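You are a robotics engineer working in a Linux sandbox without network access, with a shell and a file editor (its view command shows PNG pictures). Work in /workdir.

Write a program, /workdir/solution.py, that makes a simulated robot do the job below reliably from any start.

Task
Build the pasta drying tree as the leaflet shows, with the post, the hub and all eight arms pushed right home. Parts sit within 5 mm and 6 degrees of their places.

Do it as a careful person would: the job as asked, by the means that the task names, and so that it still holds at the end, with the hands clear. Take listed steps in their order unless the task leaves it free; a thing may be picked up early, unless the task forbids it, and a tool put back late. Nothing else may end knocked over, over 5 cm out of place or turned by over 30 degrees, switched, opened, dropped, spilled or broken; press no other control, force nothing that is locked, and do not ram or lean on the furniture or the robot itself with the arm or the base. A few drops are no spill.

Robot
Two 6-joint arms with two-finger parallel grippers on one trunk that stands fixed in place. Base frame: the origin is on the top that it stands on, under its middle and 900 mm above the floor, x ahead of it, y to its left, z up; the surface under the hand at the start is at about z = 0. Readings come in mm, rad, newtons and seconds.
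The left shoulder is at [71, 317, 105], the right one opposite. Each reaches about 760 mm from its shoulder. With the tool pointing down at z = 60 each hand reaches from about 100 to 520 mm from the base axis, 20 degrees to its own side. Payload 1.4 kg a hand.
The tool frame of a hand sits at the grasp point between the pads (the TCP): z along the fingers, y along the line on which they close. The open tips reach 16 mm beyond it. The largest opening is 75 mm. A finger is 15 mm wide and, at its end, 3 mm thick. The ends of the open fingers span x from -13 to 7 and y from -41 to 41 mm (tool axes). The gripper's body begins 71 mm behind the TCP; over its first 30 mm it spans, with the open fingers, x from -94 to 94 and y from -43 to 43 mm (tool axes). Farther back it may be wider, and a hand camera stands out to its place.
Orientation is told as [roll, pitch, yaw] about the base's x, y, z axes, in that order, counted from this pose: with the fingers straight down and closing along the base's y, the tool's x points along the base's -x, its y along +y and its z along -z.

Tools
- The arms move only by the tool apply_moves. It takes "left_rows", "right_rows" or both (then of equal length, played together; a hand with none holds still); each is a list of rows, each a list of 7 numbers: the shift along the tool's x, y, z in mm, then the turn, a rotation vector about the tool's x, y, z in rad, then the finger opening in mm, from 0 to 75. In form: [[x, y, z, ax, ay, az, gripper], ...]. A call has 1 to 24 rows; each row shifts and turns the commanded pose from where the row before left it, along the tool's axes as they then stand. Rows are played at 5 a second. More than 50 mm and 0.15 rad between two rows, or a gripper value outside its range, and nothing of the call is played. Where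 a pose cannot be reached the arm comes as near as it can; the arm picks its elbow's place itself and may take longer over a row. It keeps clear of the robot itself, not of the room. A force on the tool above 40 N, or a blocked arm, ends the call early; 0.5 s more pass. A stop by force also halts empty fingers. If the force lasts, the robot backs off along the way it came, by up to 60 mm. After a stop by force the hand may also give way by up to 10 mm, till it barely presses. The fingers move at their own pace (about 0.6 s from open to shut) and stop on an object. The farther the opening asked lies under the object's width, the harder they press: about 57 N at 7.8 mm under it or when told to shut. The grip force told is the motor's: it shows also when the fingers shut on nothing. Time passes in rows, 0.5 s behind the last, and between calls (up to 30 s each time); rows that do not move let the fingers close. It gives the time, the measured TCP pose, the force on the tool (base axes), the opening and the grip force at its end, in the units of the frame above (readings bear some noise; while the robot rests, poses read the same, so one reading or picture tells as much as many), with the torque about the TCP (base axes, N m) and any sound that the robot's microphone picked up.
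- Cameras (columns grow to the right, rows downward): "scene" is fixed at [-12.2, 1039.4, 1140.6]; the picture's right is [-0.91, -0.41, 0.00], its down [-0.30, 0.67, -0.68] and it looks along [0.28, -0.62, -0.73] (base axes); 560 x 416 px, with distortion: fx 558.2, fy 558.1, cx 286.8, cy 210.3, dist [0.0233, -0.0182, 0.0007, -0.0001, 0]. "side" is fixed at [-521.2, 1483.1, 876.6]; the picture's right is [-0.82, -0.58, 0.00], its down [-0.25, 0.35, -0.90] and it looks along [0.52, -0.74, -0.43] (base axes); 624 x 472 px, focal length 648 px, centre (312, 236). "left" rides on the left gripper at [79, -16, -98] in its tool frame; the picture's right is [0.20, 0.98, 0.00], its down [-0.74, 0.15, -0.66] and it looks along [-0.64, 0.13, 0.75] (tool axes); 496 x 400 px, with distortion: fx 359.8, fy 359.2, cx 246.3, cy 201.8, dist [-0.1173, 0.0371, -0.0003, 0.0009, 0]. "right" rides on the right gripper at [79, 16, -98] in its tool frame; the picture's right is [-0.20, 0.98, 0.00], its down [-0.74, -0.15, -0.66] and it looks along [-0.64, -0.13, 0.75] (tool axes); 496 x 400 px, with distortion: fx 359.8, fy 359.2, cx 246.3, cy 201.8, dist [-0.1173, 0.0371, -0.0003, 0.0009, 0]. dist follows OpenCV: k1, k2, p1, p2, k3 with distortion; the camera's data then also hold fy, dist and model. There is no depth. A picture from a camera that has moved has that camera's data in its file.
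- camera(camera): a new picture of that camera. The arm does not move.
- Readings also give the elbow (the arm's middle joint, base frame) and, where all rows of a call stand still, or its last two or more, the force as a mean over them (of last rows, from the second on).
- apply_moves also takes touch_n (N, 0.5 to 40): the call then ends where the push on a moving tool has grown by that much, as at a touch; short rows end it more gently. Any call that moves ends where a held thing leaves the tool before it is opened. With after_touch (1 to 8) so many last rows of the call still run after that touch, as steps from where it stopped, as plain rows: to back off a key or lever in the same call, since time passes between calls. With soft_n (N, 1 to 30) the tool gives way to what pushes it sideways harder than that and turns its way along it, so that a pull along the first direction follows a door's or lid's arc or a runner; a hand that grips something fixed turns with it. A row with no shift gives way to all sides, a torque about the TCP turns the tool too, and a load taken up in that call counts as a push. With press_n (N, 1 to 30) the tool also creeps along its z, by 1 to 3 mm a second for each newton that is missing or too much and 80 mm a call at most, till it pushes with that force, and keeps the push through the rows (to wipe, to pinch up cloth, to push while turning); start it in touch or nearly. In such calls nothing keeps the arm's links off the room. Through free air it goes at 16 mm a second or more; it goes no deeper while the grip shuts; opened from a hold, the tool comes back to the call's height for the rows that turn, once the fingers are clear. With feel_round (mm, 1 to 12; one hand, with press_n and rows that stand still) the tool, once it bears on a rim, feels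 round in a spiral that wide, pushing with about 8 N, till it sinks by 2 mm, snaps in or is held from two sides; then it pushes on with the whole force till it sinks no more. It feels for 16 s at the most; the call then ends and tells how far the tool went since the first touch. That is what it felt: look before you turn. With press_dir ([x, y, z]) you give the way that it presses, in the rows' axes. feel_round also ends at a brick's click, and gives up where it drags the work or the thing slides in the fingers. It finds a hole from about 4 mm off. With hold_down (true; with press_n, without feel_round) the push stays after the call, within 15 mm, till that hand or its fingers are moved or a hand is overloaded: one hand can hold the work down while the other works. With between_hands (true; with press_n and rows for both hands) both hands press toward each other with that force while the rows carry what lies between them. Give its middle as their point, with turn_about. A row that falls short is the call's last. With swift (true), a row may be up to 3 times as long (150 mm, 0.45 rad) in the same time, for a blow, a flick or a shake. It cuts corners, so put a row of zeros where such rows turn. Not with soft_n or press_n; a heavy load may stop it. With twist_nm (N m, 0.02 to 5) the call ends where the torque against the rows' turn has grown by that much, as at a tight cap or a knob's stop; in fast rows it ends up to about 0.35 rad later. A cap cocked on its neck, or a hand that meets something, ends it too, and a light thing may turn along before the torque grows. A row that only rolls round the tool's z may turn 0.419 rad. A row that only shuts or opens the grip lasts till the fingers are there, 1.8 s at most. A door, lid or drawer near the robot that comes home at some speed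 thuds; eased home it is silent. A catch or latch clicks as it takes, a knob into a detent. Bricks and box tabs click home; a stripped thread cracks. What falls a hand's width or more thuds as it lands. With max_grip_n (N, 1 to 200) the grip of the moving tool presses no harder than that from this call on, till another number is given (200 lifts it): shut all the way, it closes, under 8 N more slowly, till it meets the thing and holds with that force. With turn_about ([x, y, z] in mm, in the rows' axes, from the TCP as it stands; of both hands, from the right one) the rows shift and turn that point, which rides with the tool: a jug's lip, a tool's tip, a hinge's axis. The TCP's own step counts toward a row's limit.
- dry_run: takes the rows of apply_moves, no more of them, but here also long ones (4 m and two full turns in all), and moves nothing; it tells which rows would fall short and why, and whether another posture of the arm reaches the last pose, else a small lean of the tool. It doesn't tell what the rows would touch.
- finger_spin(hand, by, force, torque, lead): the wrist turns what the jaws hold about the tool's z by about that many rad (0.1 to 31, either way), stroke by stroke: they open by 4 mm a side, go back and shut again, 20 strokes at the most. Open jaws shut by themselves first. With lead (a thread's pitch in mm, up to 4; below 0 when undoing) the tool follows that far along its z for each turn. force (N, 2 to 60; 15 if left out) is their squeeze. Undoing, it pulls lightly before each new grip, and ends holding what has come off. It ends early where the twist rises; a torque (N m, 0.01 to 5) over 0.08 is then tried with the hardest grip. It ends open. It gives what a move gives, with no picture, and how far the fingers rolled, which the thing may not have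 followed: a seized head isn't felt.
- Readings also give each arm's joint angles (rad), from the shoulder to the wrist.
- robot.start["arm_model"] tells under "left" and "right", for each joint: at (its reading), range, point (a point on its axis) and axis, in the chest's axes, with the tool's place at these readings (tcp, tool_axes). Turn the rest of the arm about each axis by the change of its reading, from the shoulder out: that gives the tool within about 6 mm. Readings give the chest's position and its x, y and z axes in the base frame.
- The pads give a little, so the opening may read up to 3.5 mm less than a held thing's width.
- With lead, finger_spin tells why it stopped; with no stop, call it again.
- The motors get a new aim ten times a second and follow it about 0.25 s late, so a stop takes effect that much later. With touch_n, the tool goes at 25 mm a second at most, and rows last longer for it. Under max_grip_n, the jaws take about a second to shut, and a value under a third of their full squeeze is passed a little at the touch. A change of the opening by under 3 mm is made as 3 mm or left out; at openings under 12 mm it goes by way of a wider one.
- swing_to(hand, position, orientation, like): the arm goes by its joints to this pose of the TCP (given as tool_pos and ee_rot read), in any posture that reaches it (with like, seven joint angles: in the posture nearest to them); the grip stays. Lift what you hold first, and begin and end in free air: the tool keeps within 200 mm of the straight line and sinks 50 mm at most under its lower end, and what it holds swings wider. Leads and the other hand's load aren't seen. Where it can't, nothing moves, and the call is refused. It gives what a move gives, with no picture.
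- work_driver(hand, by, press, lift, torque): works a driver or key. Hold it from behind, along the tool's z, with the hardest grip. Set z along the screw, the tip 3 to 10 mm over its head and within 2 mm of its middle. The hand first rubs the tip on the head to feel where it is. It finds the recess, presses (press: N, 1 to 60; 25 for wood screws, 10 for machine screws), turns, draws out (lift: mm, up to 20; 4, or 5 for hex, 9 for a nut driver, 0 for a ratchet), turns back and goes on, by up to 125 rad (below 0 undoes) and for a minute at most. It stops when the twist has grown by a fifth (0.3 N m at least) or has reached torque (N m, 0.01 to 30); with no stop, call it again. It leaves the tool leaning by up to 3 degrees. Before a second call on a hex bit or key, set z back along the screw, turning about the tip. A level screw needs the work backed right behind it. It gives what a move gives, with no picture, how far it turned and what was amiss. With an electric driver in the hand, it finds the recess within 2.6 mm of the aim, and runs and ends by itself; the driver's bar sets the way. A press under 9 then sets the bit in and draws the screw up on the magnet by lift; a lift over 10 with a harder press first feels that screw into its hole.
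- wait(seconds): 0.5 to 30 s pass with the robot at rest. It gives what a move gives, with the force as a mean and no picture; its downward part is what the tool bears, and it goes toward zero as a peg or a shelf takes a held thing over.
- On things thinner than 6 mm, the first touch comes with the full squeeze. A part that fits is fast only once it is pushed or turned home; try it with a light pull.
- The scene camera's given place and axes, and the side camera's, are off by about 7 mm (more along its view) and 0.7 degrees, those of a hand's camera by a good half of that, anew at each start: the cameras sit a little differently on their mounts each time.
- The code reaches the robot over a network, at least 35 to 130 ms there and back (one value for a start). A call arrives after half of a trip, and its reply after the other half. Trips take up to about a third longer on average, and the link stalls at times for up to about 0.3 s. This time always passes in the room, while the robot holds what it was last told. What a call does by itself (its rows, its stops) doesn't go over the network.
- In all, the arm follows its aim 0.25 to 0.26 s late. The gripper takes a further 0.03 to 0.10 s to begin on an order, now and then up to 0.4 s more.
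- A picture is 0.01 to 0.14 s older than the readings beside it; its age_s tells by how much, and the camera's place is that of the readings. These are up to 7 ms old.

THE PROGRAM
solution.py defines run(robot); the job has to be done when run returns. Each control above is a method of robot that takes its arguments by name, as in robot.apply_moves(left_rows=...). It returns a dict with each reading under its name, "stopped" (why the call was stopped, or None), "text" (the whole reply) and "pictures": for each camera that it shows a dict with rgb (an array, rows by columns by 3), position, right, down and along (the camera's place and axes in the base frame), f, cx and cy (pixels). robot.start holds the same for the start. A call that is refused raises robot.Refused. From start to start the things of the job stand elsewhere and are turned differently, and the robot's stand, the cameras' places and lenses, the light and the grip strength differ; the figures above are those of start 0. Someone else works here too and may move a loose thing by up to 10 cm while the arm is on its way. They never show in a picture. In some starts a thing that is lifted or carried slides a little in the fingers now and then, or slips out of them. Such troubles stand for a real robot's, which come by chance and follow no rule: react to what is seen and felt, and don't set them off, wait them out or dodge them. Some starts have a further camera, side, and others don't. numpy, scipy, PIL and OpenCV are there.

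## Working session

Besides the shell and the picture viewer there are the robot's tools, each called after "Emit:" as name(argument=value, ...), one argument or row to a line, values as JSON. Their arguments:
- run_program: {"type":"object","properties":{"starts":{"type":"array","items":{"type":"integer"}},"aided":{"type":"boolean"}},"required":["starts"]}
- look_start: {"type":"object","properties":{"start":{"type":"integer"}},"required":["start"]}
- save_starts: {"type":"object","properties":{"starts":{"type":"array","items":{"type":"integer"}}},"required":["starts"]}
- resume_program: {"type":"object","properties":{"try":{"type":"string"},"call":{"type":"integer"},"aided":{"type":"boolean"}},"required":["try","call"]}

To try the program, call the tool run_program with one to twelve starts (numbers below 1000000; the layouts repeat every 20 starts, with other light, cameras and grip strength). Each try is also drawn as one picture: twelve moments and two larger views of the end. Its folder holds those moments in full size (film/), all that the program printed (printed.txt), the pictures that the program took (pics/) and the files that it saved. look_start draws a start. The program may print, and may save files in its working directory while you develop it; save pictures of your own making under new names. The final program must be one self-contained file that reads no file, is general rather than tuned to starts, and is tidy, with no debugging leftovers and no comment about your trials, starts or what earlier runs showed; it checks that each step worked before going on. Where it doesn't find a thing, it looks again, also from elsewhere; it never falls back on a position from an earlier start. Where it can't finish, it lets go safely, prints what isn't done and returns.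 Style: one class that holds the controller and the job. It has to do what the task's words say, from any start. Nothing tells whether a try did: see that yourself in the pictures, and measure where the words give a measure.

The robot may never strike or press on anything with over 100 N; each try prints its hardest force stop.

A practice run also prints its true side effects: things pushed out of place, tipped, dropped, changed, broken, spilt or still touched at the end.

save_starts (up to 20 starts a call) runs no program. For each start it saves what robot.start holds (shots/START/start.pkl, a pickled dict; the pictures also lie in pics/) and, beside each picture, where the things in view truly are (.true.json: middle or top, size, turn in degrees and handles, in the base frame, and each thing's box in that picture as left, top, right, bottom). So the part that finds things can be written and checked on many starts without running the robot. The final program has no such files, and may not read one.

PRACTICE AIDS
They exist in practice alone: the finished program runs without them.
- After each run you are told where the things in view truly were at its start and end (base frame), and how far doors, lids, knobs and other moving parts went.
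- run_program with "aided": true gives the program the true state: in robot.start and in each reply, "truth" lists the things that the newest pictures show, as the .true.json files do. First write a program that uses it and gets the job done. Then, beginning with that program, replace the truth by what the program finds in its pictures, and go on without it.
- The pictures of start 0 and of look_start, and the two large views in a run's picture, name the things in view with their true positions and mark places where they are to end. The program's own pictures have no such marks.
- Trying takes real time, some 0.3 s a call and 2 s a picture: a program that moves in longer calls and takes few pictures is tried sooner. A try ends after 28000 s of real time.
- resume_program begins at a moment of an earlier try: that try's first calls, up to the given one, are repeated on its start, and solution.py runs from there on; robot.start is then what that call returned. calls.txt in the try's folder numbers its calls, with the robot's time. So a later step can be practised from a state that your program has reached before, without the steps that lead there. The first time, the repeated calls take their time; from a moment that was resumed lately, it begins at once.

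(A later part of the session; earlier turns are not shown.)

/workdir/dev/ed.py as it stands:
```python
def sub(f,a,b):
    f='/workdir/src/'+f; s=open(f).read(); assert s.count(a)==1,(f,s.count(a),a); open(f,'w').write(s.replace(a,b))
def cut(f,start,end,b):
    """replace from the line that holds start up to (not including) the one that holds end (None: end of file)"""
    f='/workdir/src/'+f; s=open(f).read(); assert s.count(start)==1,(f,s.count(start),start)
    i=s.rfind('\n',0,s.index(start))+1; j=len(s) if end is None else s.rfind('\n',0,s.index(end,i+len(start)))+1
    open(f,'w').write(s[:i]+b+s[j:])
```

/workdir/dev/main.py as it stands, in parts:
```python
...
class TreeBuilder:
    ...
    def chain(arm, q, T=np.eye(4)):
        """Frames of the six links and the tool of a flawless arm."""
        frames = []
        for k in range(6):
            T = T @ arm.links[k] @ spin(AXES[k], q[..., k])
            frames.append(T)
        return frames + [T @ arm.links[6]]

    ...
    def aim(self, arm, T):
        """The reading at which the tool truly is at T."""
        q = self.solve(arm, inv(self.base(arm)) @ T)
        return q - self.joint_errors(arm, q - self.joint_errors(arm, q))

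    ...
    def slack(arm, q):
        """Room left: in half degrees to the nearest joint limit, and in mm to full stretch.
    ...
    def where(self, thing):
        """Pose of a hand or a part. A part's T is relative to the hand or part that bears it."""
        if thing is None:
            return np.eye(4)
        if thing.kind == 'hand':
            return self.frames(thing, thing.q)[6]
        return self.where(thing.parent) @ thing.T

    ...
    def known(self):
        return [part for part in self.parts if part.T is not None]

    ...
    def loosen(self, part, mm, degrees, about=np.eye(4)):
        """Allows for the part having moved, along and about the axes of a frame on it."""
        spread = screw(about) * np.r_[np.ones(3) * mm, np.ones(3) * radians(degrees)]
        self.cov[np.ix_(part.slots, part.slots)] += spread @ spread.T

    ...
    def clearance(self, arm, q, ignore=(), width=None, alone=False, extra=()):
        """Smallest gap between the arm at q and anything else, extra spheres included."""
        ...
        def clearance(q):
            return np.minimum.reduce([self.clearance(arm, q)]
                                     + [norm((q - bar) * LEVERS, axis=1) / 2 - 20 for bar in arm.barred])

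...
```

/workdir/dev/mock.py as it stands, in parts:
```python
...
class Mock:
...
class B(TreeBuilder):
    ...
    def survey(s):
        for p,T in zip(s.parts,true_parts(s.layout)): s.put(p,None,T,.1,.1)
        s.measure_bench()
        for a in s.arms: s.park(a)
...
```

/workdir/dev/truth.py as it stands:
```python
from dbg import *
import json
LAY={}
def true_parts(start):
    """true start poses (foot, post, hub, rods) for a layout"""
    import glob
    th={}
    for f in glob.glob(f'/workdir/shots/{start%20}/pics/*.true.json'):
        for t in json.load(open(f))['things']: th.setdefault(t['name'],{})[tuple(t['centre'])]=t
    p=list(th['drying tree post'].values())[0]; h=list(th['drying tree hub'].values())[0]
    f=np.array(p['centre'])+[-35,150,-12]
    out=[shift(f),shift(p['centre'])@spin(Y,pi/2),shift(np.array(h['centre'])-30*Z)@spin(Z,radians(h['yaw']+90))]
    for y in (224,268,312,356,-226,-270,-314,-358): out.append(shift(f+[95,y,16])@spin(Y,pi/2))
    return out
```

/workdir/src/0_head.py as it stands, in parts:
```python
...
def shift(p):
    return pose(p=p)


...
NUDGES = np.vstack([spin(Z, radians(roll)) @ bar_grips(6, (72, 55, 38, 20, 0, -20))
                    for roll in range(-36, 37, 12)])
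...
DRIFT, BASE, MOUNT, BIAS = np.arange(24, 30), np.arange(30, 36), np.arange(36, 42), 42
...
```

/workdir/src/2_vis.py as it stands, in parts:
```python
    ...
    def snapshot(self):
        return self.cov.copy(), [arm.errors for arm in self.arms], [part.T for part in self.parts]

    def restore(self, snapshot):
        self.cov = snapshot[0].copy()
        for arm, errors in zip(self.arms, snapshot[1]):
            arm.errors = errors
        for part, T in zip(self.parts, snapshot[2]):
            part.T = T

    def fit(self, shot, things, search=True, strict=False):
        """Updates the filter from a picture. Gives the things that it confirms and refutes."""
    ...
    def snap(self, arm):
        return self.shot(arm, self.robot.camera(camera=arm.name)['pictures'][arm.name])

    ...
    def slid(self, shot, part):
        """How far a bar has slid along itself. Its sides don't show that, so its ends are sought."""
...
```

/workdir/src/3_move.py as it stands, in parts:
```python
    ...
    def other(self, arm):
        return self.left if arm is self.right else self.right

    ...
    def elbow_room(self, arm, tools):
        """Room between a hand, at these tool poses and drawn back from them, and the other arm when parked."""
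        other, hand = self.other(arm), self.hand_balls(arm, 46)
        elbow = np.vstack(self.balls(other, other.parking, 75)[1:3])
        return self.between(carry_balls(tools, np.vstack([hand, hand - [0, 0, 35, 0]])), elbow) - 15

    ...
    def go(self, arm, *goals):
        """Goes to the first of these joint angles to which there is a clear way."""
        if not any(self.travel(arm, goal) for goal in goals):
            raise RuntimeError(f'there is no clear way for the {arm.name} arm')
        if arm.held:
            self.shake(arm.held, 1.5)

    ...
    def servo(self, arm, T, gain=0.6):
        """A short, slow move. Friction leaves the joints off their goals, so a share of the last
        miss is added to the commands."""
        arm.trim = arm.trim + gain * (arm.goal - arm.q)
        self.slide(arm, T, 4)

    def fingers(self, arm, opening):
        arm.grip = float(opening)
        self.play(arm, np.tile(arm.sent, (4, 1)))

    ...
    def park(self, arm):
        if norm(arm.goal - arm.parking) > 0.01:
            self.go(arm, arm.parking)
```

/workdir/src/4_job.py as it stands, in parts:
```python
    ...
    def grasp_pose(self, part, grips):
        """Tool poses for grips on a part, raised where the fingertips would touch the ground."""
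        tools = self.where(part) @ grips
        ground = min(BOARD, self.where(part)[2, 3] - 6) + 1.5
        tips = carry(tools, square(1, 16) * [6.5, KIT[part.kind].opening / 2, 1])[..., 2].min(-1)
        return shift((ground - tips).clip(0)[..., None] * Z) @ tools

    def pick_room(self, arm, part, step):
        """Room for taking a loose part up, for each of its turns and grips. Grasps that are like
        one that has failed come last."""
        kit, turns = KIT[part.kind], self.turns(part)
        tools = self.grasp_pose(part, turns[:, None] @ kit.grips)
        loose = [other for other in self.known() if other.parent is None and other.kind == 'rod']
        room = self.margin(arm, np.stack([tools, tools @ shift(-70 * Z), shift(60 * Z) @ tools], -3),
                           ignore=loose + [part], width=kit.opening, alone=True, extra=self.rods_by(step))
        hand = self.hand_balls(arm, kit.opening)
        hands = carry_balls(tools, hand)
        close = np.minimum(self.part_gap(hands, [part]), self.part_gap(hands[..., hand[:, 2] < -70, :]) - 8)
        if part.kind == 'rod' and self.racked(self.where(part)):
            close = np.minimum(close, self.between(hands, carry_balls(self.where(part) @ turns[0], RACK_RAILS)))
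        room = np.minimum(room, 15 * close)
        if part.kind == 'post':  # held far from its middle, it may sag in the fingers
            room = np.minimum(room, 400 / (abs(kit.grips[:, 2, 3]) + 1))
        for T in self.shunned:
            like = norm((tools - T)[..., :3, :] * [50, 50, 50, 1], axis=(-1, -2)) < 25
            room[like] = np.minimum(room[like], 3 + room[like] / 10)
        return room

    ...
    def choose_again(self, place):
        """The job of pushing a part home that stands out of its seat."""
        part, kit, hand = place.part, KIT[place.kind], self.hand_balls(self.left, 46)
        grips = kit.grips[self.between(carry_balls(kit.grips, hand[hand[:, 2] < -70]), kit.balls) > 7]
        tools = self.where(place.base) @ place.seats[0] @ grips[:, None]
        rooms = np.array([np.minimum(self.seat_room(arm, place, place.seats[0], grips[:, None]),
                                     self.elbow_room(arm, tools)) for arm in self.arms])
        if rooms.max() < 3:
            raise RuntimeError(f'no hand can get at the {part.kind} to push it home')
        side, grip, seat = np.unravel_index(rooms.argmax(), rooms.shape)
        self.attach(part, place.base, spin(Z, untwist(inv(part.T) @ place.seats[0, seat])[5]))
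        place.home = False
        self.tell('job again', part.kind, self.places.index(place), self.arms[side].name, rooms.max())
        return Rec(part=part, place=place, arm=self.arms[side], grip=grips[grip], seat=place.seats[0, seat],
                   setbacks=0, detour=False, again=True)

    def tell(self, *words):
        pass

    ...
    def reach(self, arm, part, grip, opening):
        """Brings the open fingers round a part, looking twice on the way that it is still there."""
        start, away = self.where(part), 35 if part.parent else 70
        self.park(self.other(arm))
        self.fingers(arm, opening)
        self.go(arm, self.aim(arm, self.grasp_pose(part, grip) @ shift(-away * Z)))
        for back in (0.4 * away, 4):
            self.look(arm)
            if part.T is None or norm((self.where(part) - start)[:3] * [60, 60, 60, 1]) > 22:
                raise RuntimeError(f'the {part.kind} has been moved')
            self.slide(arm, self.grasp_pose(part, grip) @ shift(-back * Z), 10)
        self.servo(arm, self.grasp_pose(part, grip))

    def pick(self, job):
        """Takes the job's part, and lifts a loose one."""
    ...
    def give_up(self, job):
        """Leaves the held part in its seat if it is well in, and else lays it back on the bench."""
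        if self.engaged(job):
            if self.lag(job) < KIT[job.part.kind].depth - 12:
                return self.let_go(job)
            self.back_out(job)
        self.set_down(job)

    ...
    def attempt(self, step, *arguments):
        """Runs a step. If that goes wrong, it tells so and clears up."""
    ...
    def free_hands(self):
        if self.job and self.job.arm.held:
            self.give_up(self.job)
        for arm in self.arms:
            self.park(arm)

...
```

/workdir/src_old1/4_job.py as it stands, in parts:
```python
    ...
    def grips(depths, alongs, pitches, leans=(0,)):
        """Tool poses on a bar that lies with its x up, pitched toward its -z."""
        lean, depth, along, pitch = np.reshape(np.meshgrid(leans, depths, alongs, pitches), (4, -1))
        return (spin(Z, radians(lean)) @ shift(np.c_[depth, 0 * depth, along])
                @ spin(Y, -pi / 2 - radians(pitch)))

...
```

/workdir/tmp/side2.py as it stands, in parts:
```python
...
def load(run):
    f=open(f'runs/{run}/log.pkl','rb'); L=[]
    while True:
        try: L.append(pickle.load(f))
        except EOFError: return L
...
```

View /workdir/tmp/m141.png

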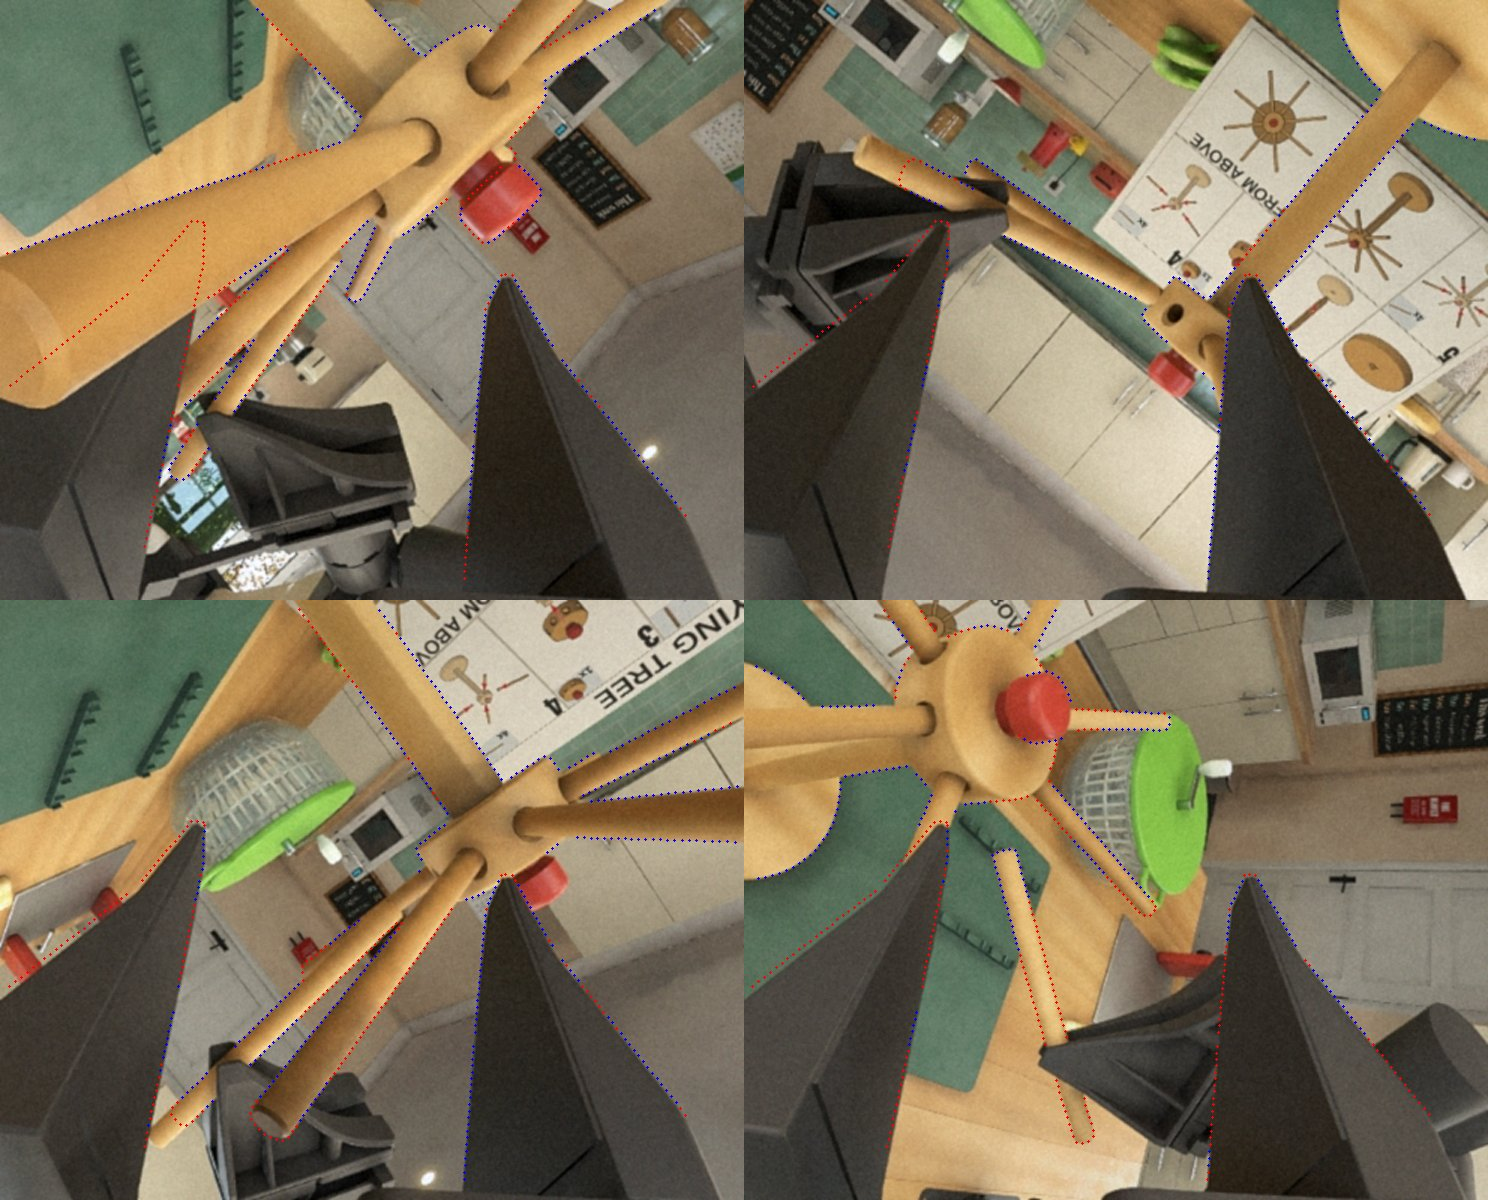

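```bash
cd /workdir && cat dev/rep.py; cp -r src src_old10; grep -n "def look" -A45 src/2_vis.py; grep -n "def park" -A5 src/3_move.py; grep -n "shunned" src/*.py; grep -n "def free_hands" -B2 -A28 src/4_job.py; grep -n "def choose_nudge" -A48 src/4_job.py
```

```text
from off import *
def replay(run,n,show=False):
    b=load(run,n-1); s=pic(b,n); b.snap=lambda arm:s; log=[]
    f=b.fit
    def fit(shot,things,**k):
        r=f(shot,things,**k); log.append('%.0f'%shot.surprise+('-'+','.join(b.nm(p) for p in r[1]) if r[1] else '')); return r
    b.fit=fit; b.discover=lambda shot:None; b.forget=lambda part:None
    P=[None if p.T is None else inv(b.eye(s.arm))@b.where(p) for p in b.parts]; ab=[p.absent for p in b.parts]
    t=time.process_time(); seen=TreeBuilder.look(b,s.arm); e=b.eye(s.arm)
    d=' '.join('%s:%.1f'%(b.nm(p),norm((inv(e)@b.where(p)-T)[:3,3])) for p,T in zip(b.parts,P) if p in seen)
    bad=[b.nm(p) for p,T,a in zip(b.parts,P,ab) if T is not None and (p.T is None or p.absent>a)]
    print(run,n,d,'ABSENT %s'%bad if bad else '','| fits',' '.join(log),'%.1fs'%(time.process_time()-t),flush=True)
    if show:
        im=overlay(b,s,1); cv2.putText(im,f'{run}:{n}',(3,14),0,.5,(255,255,0)); return im
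def looks(run):
    d='/workdir/runs/%03d_start%s'%(int(run.split('_')[0]),run.split('_')[1])
    return [int(l.split()[1]) for l in open(d+'/out.txt') if l.startswith('look ')]
if __name__=='__main__':
    ims=[]
    for x in sys.argv[1:]:
        r,ns=x.split(':')
        if ns=='all':
            for n in looks(r): replay(r,n)
        else: ims+=[replay(r,int(n),True) for n in ns.split(',')]
    if ims:
        ims+=[ims[0]*0]*(-len(ims)%4); cv2.imwrite('/workdir/tmp/m.png',np.vstack([np.hstack(ims[k:k+4]) for k in range(0,len(ims),4)]))
463:    def look(self, arm):
464-        """Takes a picture, updates all that it shows, and gives the parts that it confirms.
465-        A part that isn't where it was is sought close by; a loose one is else forgotten."""
466-        shot, before, eye = self.snap(arm), self.snapshot(), self.eye(arm)
467-        # From afar one rod in a rack is easily taken for the next.
468-        things = [part for part in self.known() if part.kind != 'rod' or part.parent
469-                  or norm((self.where(part) - eye)[:3, 3]) < 450]
470-        seen, refuted = self.fit(shot, things)
471-        ways = [self.slid(shot, part) for part in things]
472-        if any(ways):
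473-            self.restore(before)
474-            for part, way in zip(things, ways):
475-                part.T = part.T @ shift(way * Z)
476-                self.loosen(part, 6 * bool(way) * Z, 0)
477-            self.tell('   SLID', [(self.parts.index(part), way) for part, way in zip(things, ways) if way])
478-            before = self.snapshot()
479-            seen, refuted = self.fit(shot, things)
480-        if len(refuted) > 1:  # more likely the camera is off than that all these have moved
481-            after = self.snapshot()
482-            self.restore(before)
483-            self.cov[arm.slots[DRIFT], arm.slots[DRIFT]] += radians(0.6) ** 2
484-            found, missed = self.fit(shot, things)
485-            if len(found) > len(seen):
486-                seen, refuted = found, missed
487-            else:
488-                self.restore(after)
489-        for root in [part for part in self.parts if part in map(self.root, refuted)]:
490-            seen += self.refit(shot, root, refuted, seen)
491-        for part in self.known():
492-            part.absent = 0 if part in seen else part.absent + (part in refuted)
493-            if part.absent > (not self.wanted(part)) and part.parent is None and self.family(part) == [part]:
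494-                self.forget(part)
495-        missing = [part for part in self.parts if part.T is None]
496-        self.discover(shot)
497-        return seen + [part for part in missing if part.T is not None]
498-
248:    def park(self, arm):
249-        if norm(arm.goal - arm.parking) > 0.01:
250-            self.go(arm, arm.parking)
src/0_head.py:201:        self.places, self.job, self.shunned = self.make_places(), None, []
src/4_job.py:109:        for T in self.shunned:
src/4_job.py:225:            self.shunned.append(self.where(arm))
src/4_job.py:273:            self.shunned.append(job.grasp)
694-                self.attempt(self.straighten, place)
695-
696:    def free_hands(self):
697-        if self.job and self.job.arm.held:
698-            self.give_up(self.job)
699-        for arm in self.arms:
700-            self.park(arm)
701-
702-    def build(self):
703-        self.attempt(self.rise)
704-        self.attempt(self.survey)
705-        if len(self.known()) < len(self.parts):
706-            self.attempt(self.survey)
707-        self.work()
708-        if all(place.home for place in self.places):
709-            self.finish()
710-        for _ in range(3):
711-            self.attempt(self.free_hands)
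712-        undone = [place.kind for place in self.places if not place.home]
713-        if undone:
714-            print('Not home: ' + ', '.join(f'{undone.count(kind)} x {kind}' for kind in KIT if kind in undone) + '.')
715-        if crooked := self.crooked(3):
716-            print(f'Not straight: {len(crooked)} x rod.')
717-
718-
719-def run(robot):
720-    TreeBuilder(robot).build()
580:    def choose_nudge(self, rod):
581-        """A hand and a grip for steering a seated rod: far out on it, with the fingers closing level."""
582-        tools = self.where(rod) @ NUDGES
583-        ways = np.stack([tools, tools @ shift(-35 * Z)], 1)
584-        rooms = np.array([np.minimum(self.margin(arm, ways, width=46, alone=True), self.elbow_room(arm, tools))
585-                          for arm in self.arms])
586-        merit = rooms.clip(None, 11) + NUDGES[:, 2, 3] / 20 - 5 * tools[:, 2, 1] ** 2 + rooms.clip(0) / 50
587-        side, best = np.unravel_index(np.where(rooms > 4, merit, -99).argmax(), rooms.shape)
588-        self.tell('straighten', [place.part for place in self.places].index(rod), self.arms[side].name, rooms[side, best].round(1), NUDGES[best, 2, 3], tools[best, :3, 2], tools[best, 2, 1].round(2))
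589-        if rooms[side, best] <= 4:
590-            raise RuntimeError('no hand can get at the rod to straighten it')
591-        return self.arms[side], NUDGES[best]
592-
593-    def steer(self, arm, place, grip):
594-        """With the fingers close round a seated rod, swings it till it is seen in line with its hole.
595-        The first swing goes farther, by the gap to the finger that pushes and by what the rod gives."""
596-        rod = place.part
597-        pivot = self.where(rod) @ ROD_PIVOT
598-        middle, lever = -ROD_PIVOT[2, 3], (grip - ROD_PIVOT)[2, 3]
599-        for tries in range(3):
600-            aside = self.aside(place)
601-            self.tell('   nudge', round(aside, 2), arm.width, self.reply[arm.name + '_finger_force'])
602-            if abs(aside) < 0.8 + 0.2 * (tries > 0):
603-                return
604-            farther = np.sign(aside) * (tries == 0) * (1 / lever + 0.4 / middle)
605-            pivot = pivot @ spin(X, aside / middle + farther)
606-            tool = pivot @ inv(ROD_PIVOT) @ grip
607-            for k in range(8):
608-                self.servo(arm, tool)
609-                if abs((self.where(arm) - tool)[:3, 3] @ pivot[:3, 1]) < 0.5 + 0.1 * k:
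610-                    break
611-            self.rest(place, self.miss(rod, place)[2])
612-            self.look(arm)
613-            self.tell('   nudged', k, (self.where(arm) - tool)[:3, 3] @ pivot[:3, :3], round(self.aside(place), 2))
614-
615-    def straighten(self, place):
616-        """Brings a rod into line with its hole, between fingers that do not quite shut."""
617-        arm, grip = self.choose_nudge(place.part)
618-        self.reach(arm, place.part, grip, 46)
619-        try:
620-            self.fingers(arm, KIT['rod'].width + 1.6)
621-            self.steer(arm, place, grip)
622-        finally:
623-            self.fingers(arm, 46)
624-            self.slide(arm, self.where(arm) @ shift(-35 * Z), 6)
625-
626-    # ---------------------------------------------------------------- the whole job
627-
628-    def advance(self):
```

```bash
cd /workdir/dev && python - <<'EOF'
import json,glob,numpy as np
seen={}
for f in glob.glob('/workdir/shots/*/pics/*.true.json'):
    d=json.load(open(f))
    for x in (d if isinstance(d,list) else d.get('things',d.get('truth',[]))):
        c=x.get('centre'); 
        if c and c[0]<330 and abs(c[1])>450 and c[2]>-20: seen.setdefault(x['name'],set()).add((tuple(np.round(c)),tuple(np.round(x.get('size',[0])))))
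for k,v in seen.items(): print(k,sorted(v)[:4])
EOF
python - <<'EOF'
import sys; sys.argv=['x']
from mock import *
r=Mock(1); b=r.b=B(r); b.layout=1; b.survey()
for a in b.arms:
    print(np.degrees(a.limits).round())
    for d in ([0,0,0,0,0,0],[0,30,-30,0,0,0],[0,30,-45,0,0,0],[0,25,-45,5,0,0]):
        q=a.parking+radians(d); F=b.chain(a,q); print(d,[f[:3,3].round().tolist() for f in (F[2],F[3],F[6])],b.slack(a,q).round(1),b.clearance(a,q[None],alone=True).round())
EOF
```

```text
bean cup [((np.float64(239.0), np.float64(849.0), np.float64(35.0)), (np.float64(109.0), np.float64(64.0), np.float64(70.0))), ((np.float64(289.0), np.float64(799.0), np.float64(35.0)), (np.float64(109.0), np.float64(64.0), np.float64(70.0))), ((np.float64(289.0), np.float64(849.0), np.float64(35.0)), (np.float64(109.0), np.float64(64.0), np.float64(70.0)))]
[[-173. -178.    8.  -74.  -78. -118.]
 [ 148.   28.  161.  102.   78.  118.]]
[0, 0, 0, 0, 0, 0] [[50.0, 188.0, 334.0], [72.0, 431.0, 399.0], [79.0, 513.0, 169.0]] 53.5 [47.]
[0, 30, -30, 0, 0, 0] [[62.0, 320.0, 369.0], [83.0, 562.0, 435.0], [90.0, 644.0, 205.0]] 53.5 [29.]
[0, 30, -45, 0, 0, 0] [[62.0, 320.0, 369.0], [81.0, 537.0, 495.0], [93.0, 676.0, 294.0]] 53.5 [77.]
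[0, 25, -45, 5, 0, 0] [[60.0, 297.0, 368.0], [78.0, 503.0, 513.0], [90.0, 641.0, 312.0]] 43.5 [95.]
[[-148. -178.    8.  -74.  -78. -118.]
 [ 173.   28.  161.  102.   78.  118.]]
[0, 0, 0, 0, 0, 0] [[50.0, -189.0, 334.0], [72.0, -431.0, 399.0], [79.0, -513.0, 169.0]] 53.5 [35.]
[0, 30, -30, 0, 0, 0] [[62.0, -320.0, 369.0], [83.0, -563.0, 435.0], [90.0, -645.0, 205.0]] 53.5 [29.]
[0, 30, -45, 0, 0, 0] [[62.0, -320.0, 369.0], [81.0, -538.0, 495.0], [93.0, -676.0, 294.0]] 53.5 [77.]
[0, 25, -45, 5, 0, 0] [[60.0, -297.0, 368.0], [78.0, -503.0, 513.0], [90.0, -641.0, 312.0]] 43.5 [95.]
```

```bash
cd /workdir/dev && grep -n "def reach" -A14 ../src/4_job.py && grep -n "WORKPLACE =" -B1 -A3 ../src/0_head.py && python - <<'EOF'
from ed import *
cut('2_vis.py','    def look(self, arm):',"        for root in [part for part in self.parts if part in map(self.root, refuted)]:",'''    def fit_all(self, shot, things):
        """Like fit. If it refutes several things, it tries whether the camera is off instead."""
        before, slots = self.snapshot(), shot.arm.slots[DRIFT]
        seen, refuted = self.fit(shot, things)
        if len(refuted) > 1:
            after = self.snapshot()
            self.restore(before)
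            self.cov[slots, slots] += radians(0.6) ** 2
            found, missed = self.fit(shot, things)
            if len(found) > len(seen):
                return found, missed
            self.restore(after)
        return seen, refuted

    def look(self, arm):
        """Takes a picture, updates all that it shows, and gives the parts that it confirms.
        A part that isn't where it was is sought close by; a loose one is else forgotten."""
        shot, before, eye = self.snap(arm), self.snapshot(), self.eye(arm)
        # From afar one rod in a rack is easily taken for the next.
        things = [part for part in self.known() if part.kind != 'rod' or part.parent
                  or norm((self.where(part) - eye)[:3, 3]) < 450]
        seen, refuted = self.fit_all(shot, things)
        ways = [self.slid(shot, part) for part in things]
        if any(ways):
            self.restore(before)
            for part, way in zip(things, ways):
                part.T = part.T @ shift(way * Z)
                self.loosen(part, 6 * bool(way) * Z, 0)
            self.tell('   SLID', [(self.parts.index(part), way) for part, way in zip(things, ways) if way])
            seen, refuted = self.fit_all(shot, things)
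''')
sub('3_move.py','''    def park(self, arm):
        if norm(arm.goal - arm.parking) > 0.01:
            self.go(arm, arm.parking)
''','''    def park(self, arm, upright=False):
        """Folds an arm away at its side. Its elbow then leans toward the other arm, so it is kept
        upright where that one needs the room."""
        goals = [arm.parking] * (not upright) + [arm.parking + radians([0, 30, -45, 0, 0, 0])]
        if norm(arm.goal - goals[0]) > 0.01:
            self.go(arm, *goals)
''')
sub('4_job.py','''    def pick_room(self, arm, part, step):
        """Room for taking a loose part up, for each of its turns and grips. Grasps that are like
        one that has failed come last."""
''','''    def demote(self, room, tools):
        """Lowers the room of tool poses that are like one that has failed, so that they come last."""
        for T in self.shunned:
            like = norm((tools - T)[..., :3, :] * [50, 50, 50, 1], axis=(-1, -2)) < 25
            room = np.where(like, np.minimum(room, 3 + room / 10), room)
        return room

    def pick_room(self, arm, part, step):
        """Room for taking a loose part up, for each of its turns and grips."""
''')
sub('4_job.py','''        for T in self.shunned:
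            like = norm((tools - T)[..., :3, :] * [50, 50, 50, 1], axis=(-1, -2)) < 25
            room[like] = np.minimum(room[like], 3 + room[like] / 10)
        return room
''','''        return self.demote(room, tools)
''')
sub('4_job.py','''        side, grip, seat = np.unravel_index(rooms.argmax(), rooms.shape)
''','''        side, grip, seat = np.unravel_index(self.demote(rooms, tools).argmax(), rooms.shape)
''')
sub('4_job.py','''        merit = rooms.clip(None, 11) + NUDGES[:, 2, 3] / 20 - 5 * tools[:, 2, 1] ** 2 + rooms.clip(0) / 50
''','''        merit = (self.demote(rooms, tools).clip(None, 11) + rooms.clip(0) / 50
                 + NUDGES[:, 2, 3] / 20 - 5 * tools[:, 2, 1] ** 2)
''')
sub('4_job.py','''        start, away = self.where(part), 35 if part.parent else 70
        self.park(self.other(arm))
        self.fingers(arm, opening)
        self.go(arm, self.aim(arm, self.grasp_pose(part, grip) @ shift(-away * Z)))
''','''        start, tool, away = self.where(part), self.grasp_pose(part, grip), 35 if part.parent else 70
        self.shunned.append(tool)  # till the hand has got there
        self.park(self.other(arm), upright=self.elbow_room(arm, tool) < 40)
        self.fingers(arm, opening)
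        self.go(arm, self.aim(arm, tool @ shift(-away * Z)))
''')
sub('4_job.py','''        self.servo(arm, self.grasp_pose(part, grip))
''','''        self.servo(arm, self.grasp_pose(part, grip))
        self.shunned.pop()
''')
sub('4_job.py','''    def free_hands(self):
        if self.job and self.job.arm.held:
            self.give_up(self.job)
        for arm in self.arms:
            self.park(arm)
''','''    def free_hands(self):
        """Lets go of what is held and parks both arms. One may have to make way for the other first."""
        for _ in range(3):
            if self.job and self.job.arm.held:
                self.attempt(self.give_up, self.job)
            for arm in self.arms:
                if not arm.held:
                    self.attempt(self.park, arm)
''')
sub('4_job.py','''        for _ in range(3):
            self.attempt(self.free_hands)
''','''        self.free_hands()
''')
EOF
sh mk.sh; python rep.py 52_141:460,462,464 52_151:448 52_142:453,455
```

```text
195:    def reach(self, arm, part, grip, opening):
196-        """Brings the open fingers round a part, looking twice on the way that it is still there."""
197-        start, away = self.where(part), 35 if part.parent else 70
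198-        self.park(self.other(arm))
199-        self.fingers(arm, opening)
200-        self.go(arm, self.aim(arm, self.grasp_pose(part, grip) @ shift(-away * Z)))
201-        for back in (0.4 * away, 4):
202-            self.look(arm)
203-            if part.T is None or norm((self.where(part) - start)[:3] * [60, 60, 60, 1]) > 22:
204-                raise RuntimeError(f'the {part.kind} has been moved')
205-            self.slide(arm, self.grasp_pose(part, grip) @ shift(-back * Z), 10)
206-        self.servo(arm, self.grasp_pose(part, grip))
207-
208-    def pick(self, job):
209-        """Takes the job's part, and lifts a loose one."""
166-# The robot.
167:WORKPLACE = shift([380, 190, BOARD]) @ spin(Z, radians(-10))  # where the hands get at all eight holes
168-USUAL_TINT = np.array([1.09, 1, 0.89])  # of the fingers, in warm kitchen light
169-JOINTS = [0, 1, 3, 4, 5, 6]
170-AXES = [Z, Y, Y, Y, Z, X]
52_141 460 foot:17.2 post:18.3 hub:20.2 rod7:15.8 rod8:20.5  | fits 10-post,hub,rod8,foot 37 7.2s
52_141 462 post:3.7 hub:3.1 rod3:2.3 rod4:1.9 rod5:2.3 rod7:3.0  | fits 8 3.5s
   SLID [(7, 18)]
52_141 464 foot:0.3 hub:0.8 rod7:17.2 rod8:1.0 rod10:0.9  | fits 7 7 5.3s
   SLID [(3, 18)]
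52_151 448 post:0.9 hub:0.7 rod3:18.4 rod5:0.5 rod7:0.7 rod8:0.7 rod10:0.8  | fits 5 5 5.1s
52_142 453 hub:0.1 rod3:0.2 rod5:0.2 rod8:0.1  | fits 2 1.7s
   SLID [(5, -18)]
52_142 455 post:0.7 hub:0.5 rod3:1.3 rod5:21.6 rod6:1.0 rod7:1.1 rod8:1.0 rod9:3.2 rod10:0.7  | fits 4 4 4.2s
```

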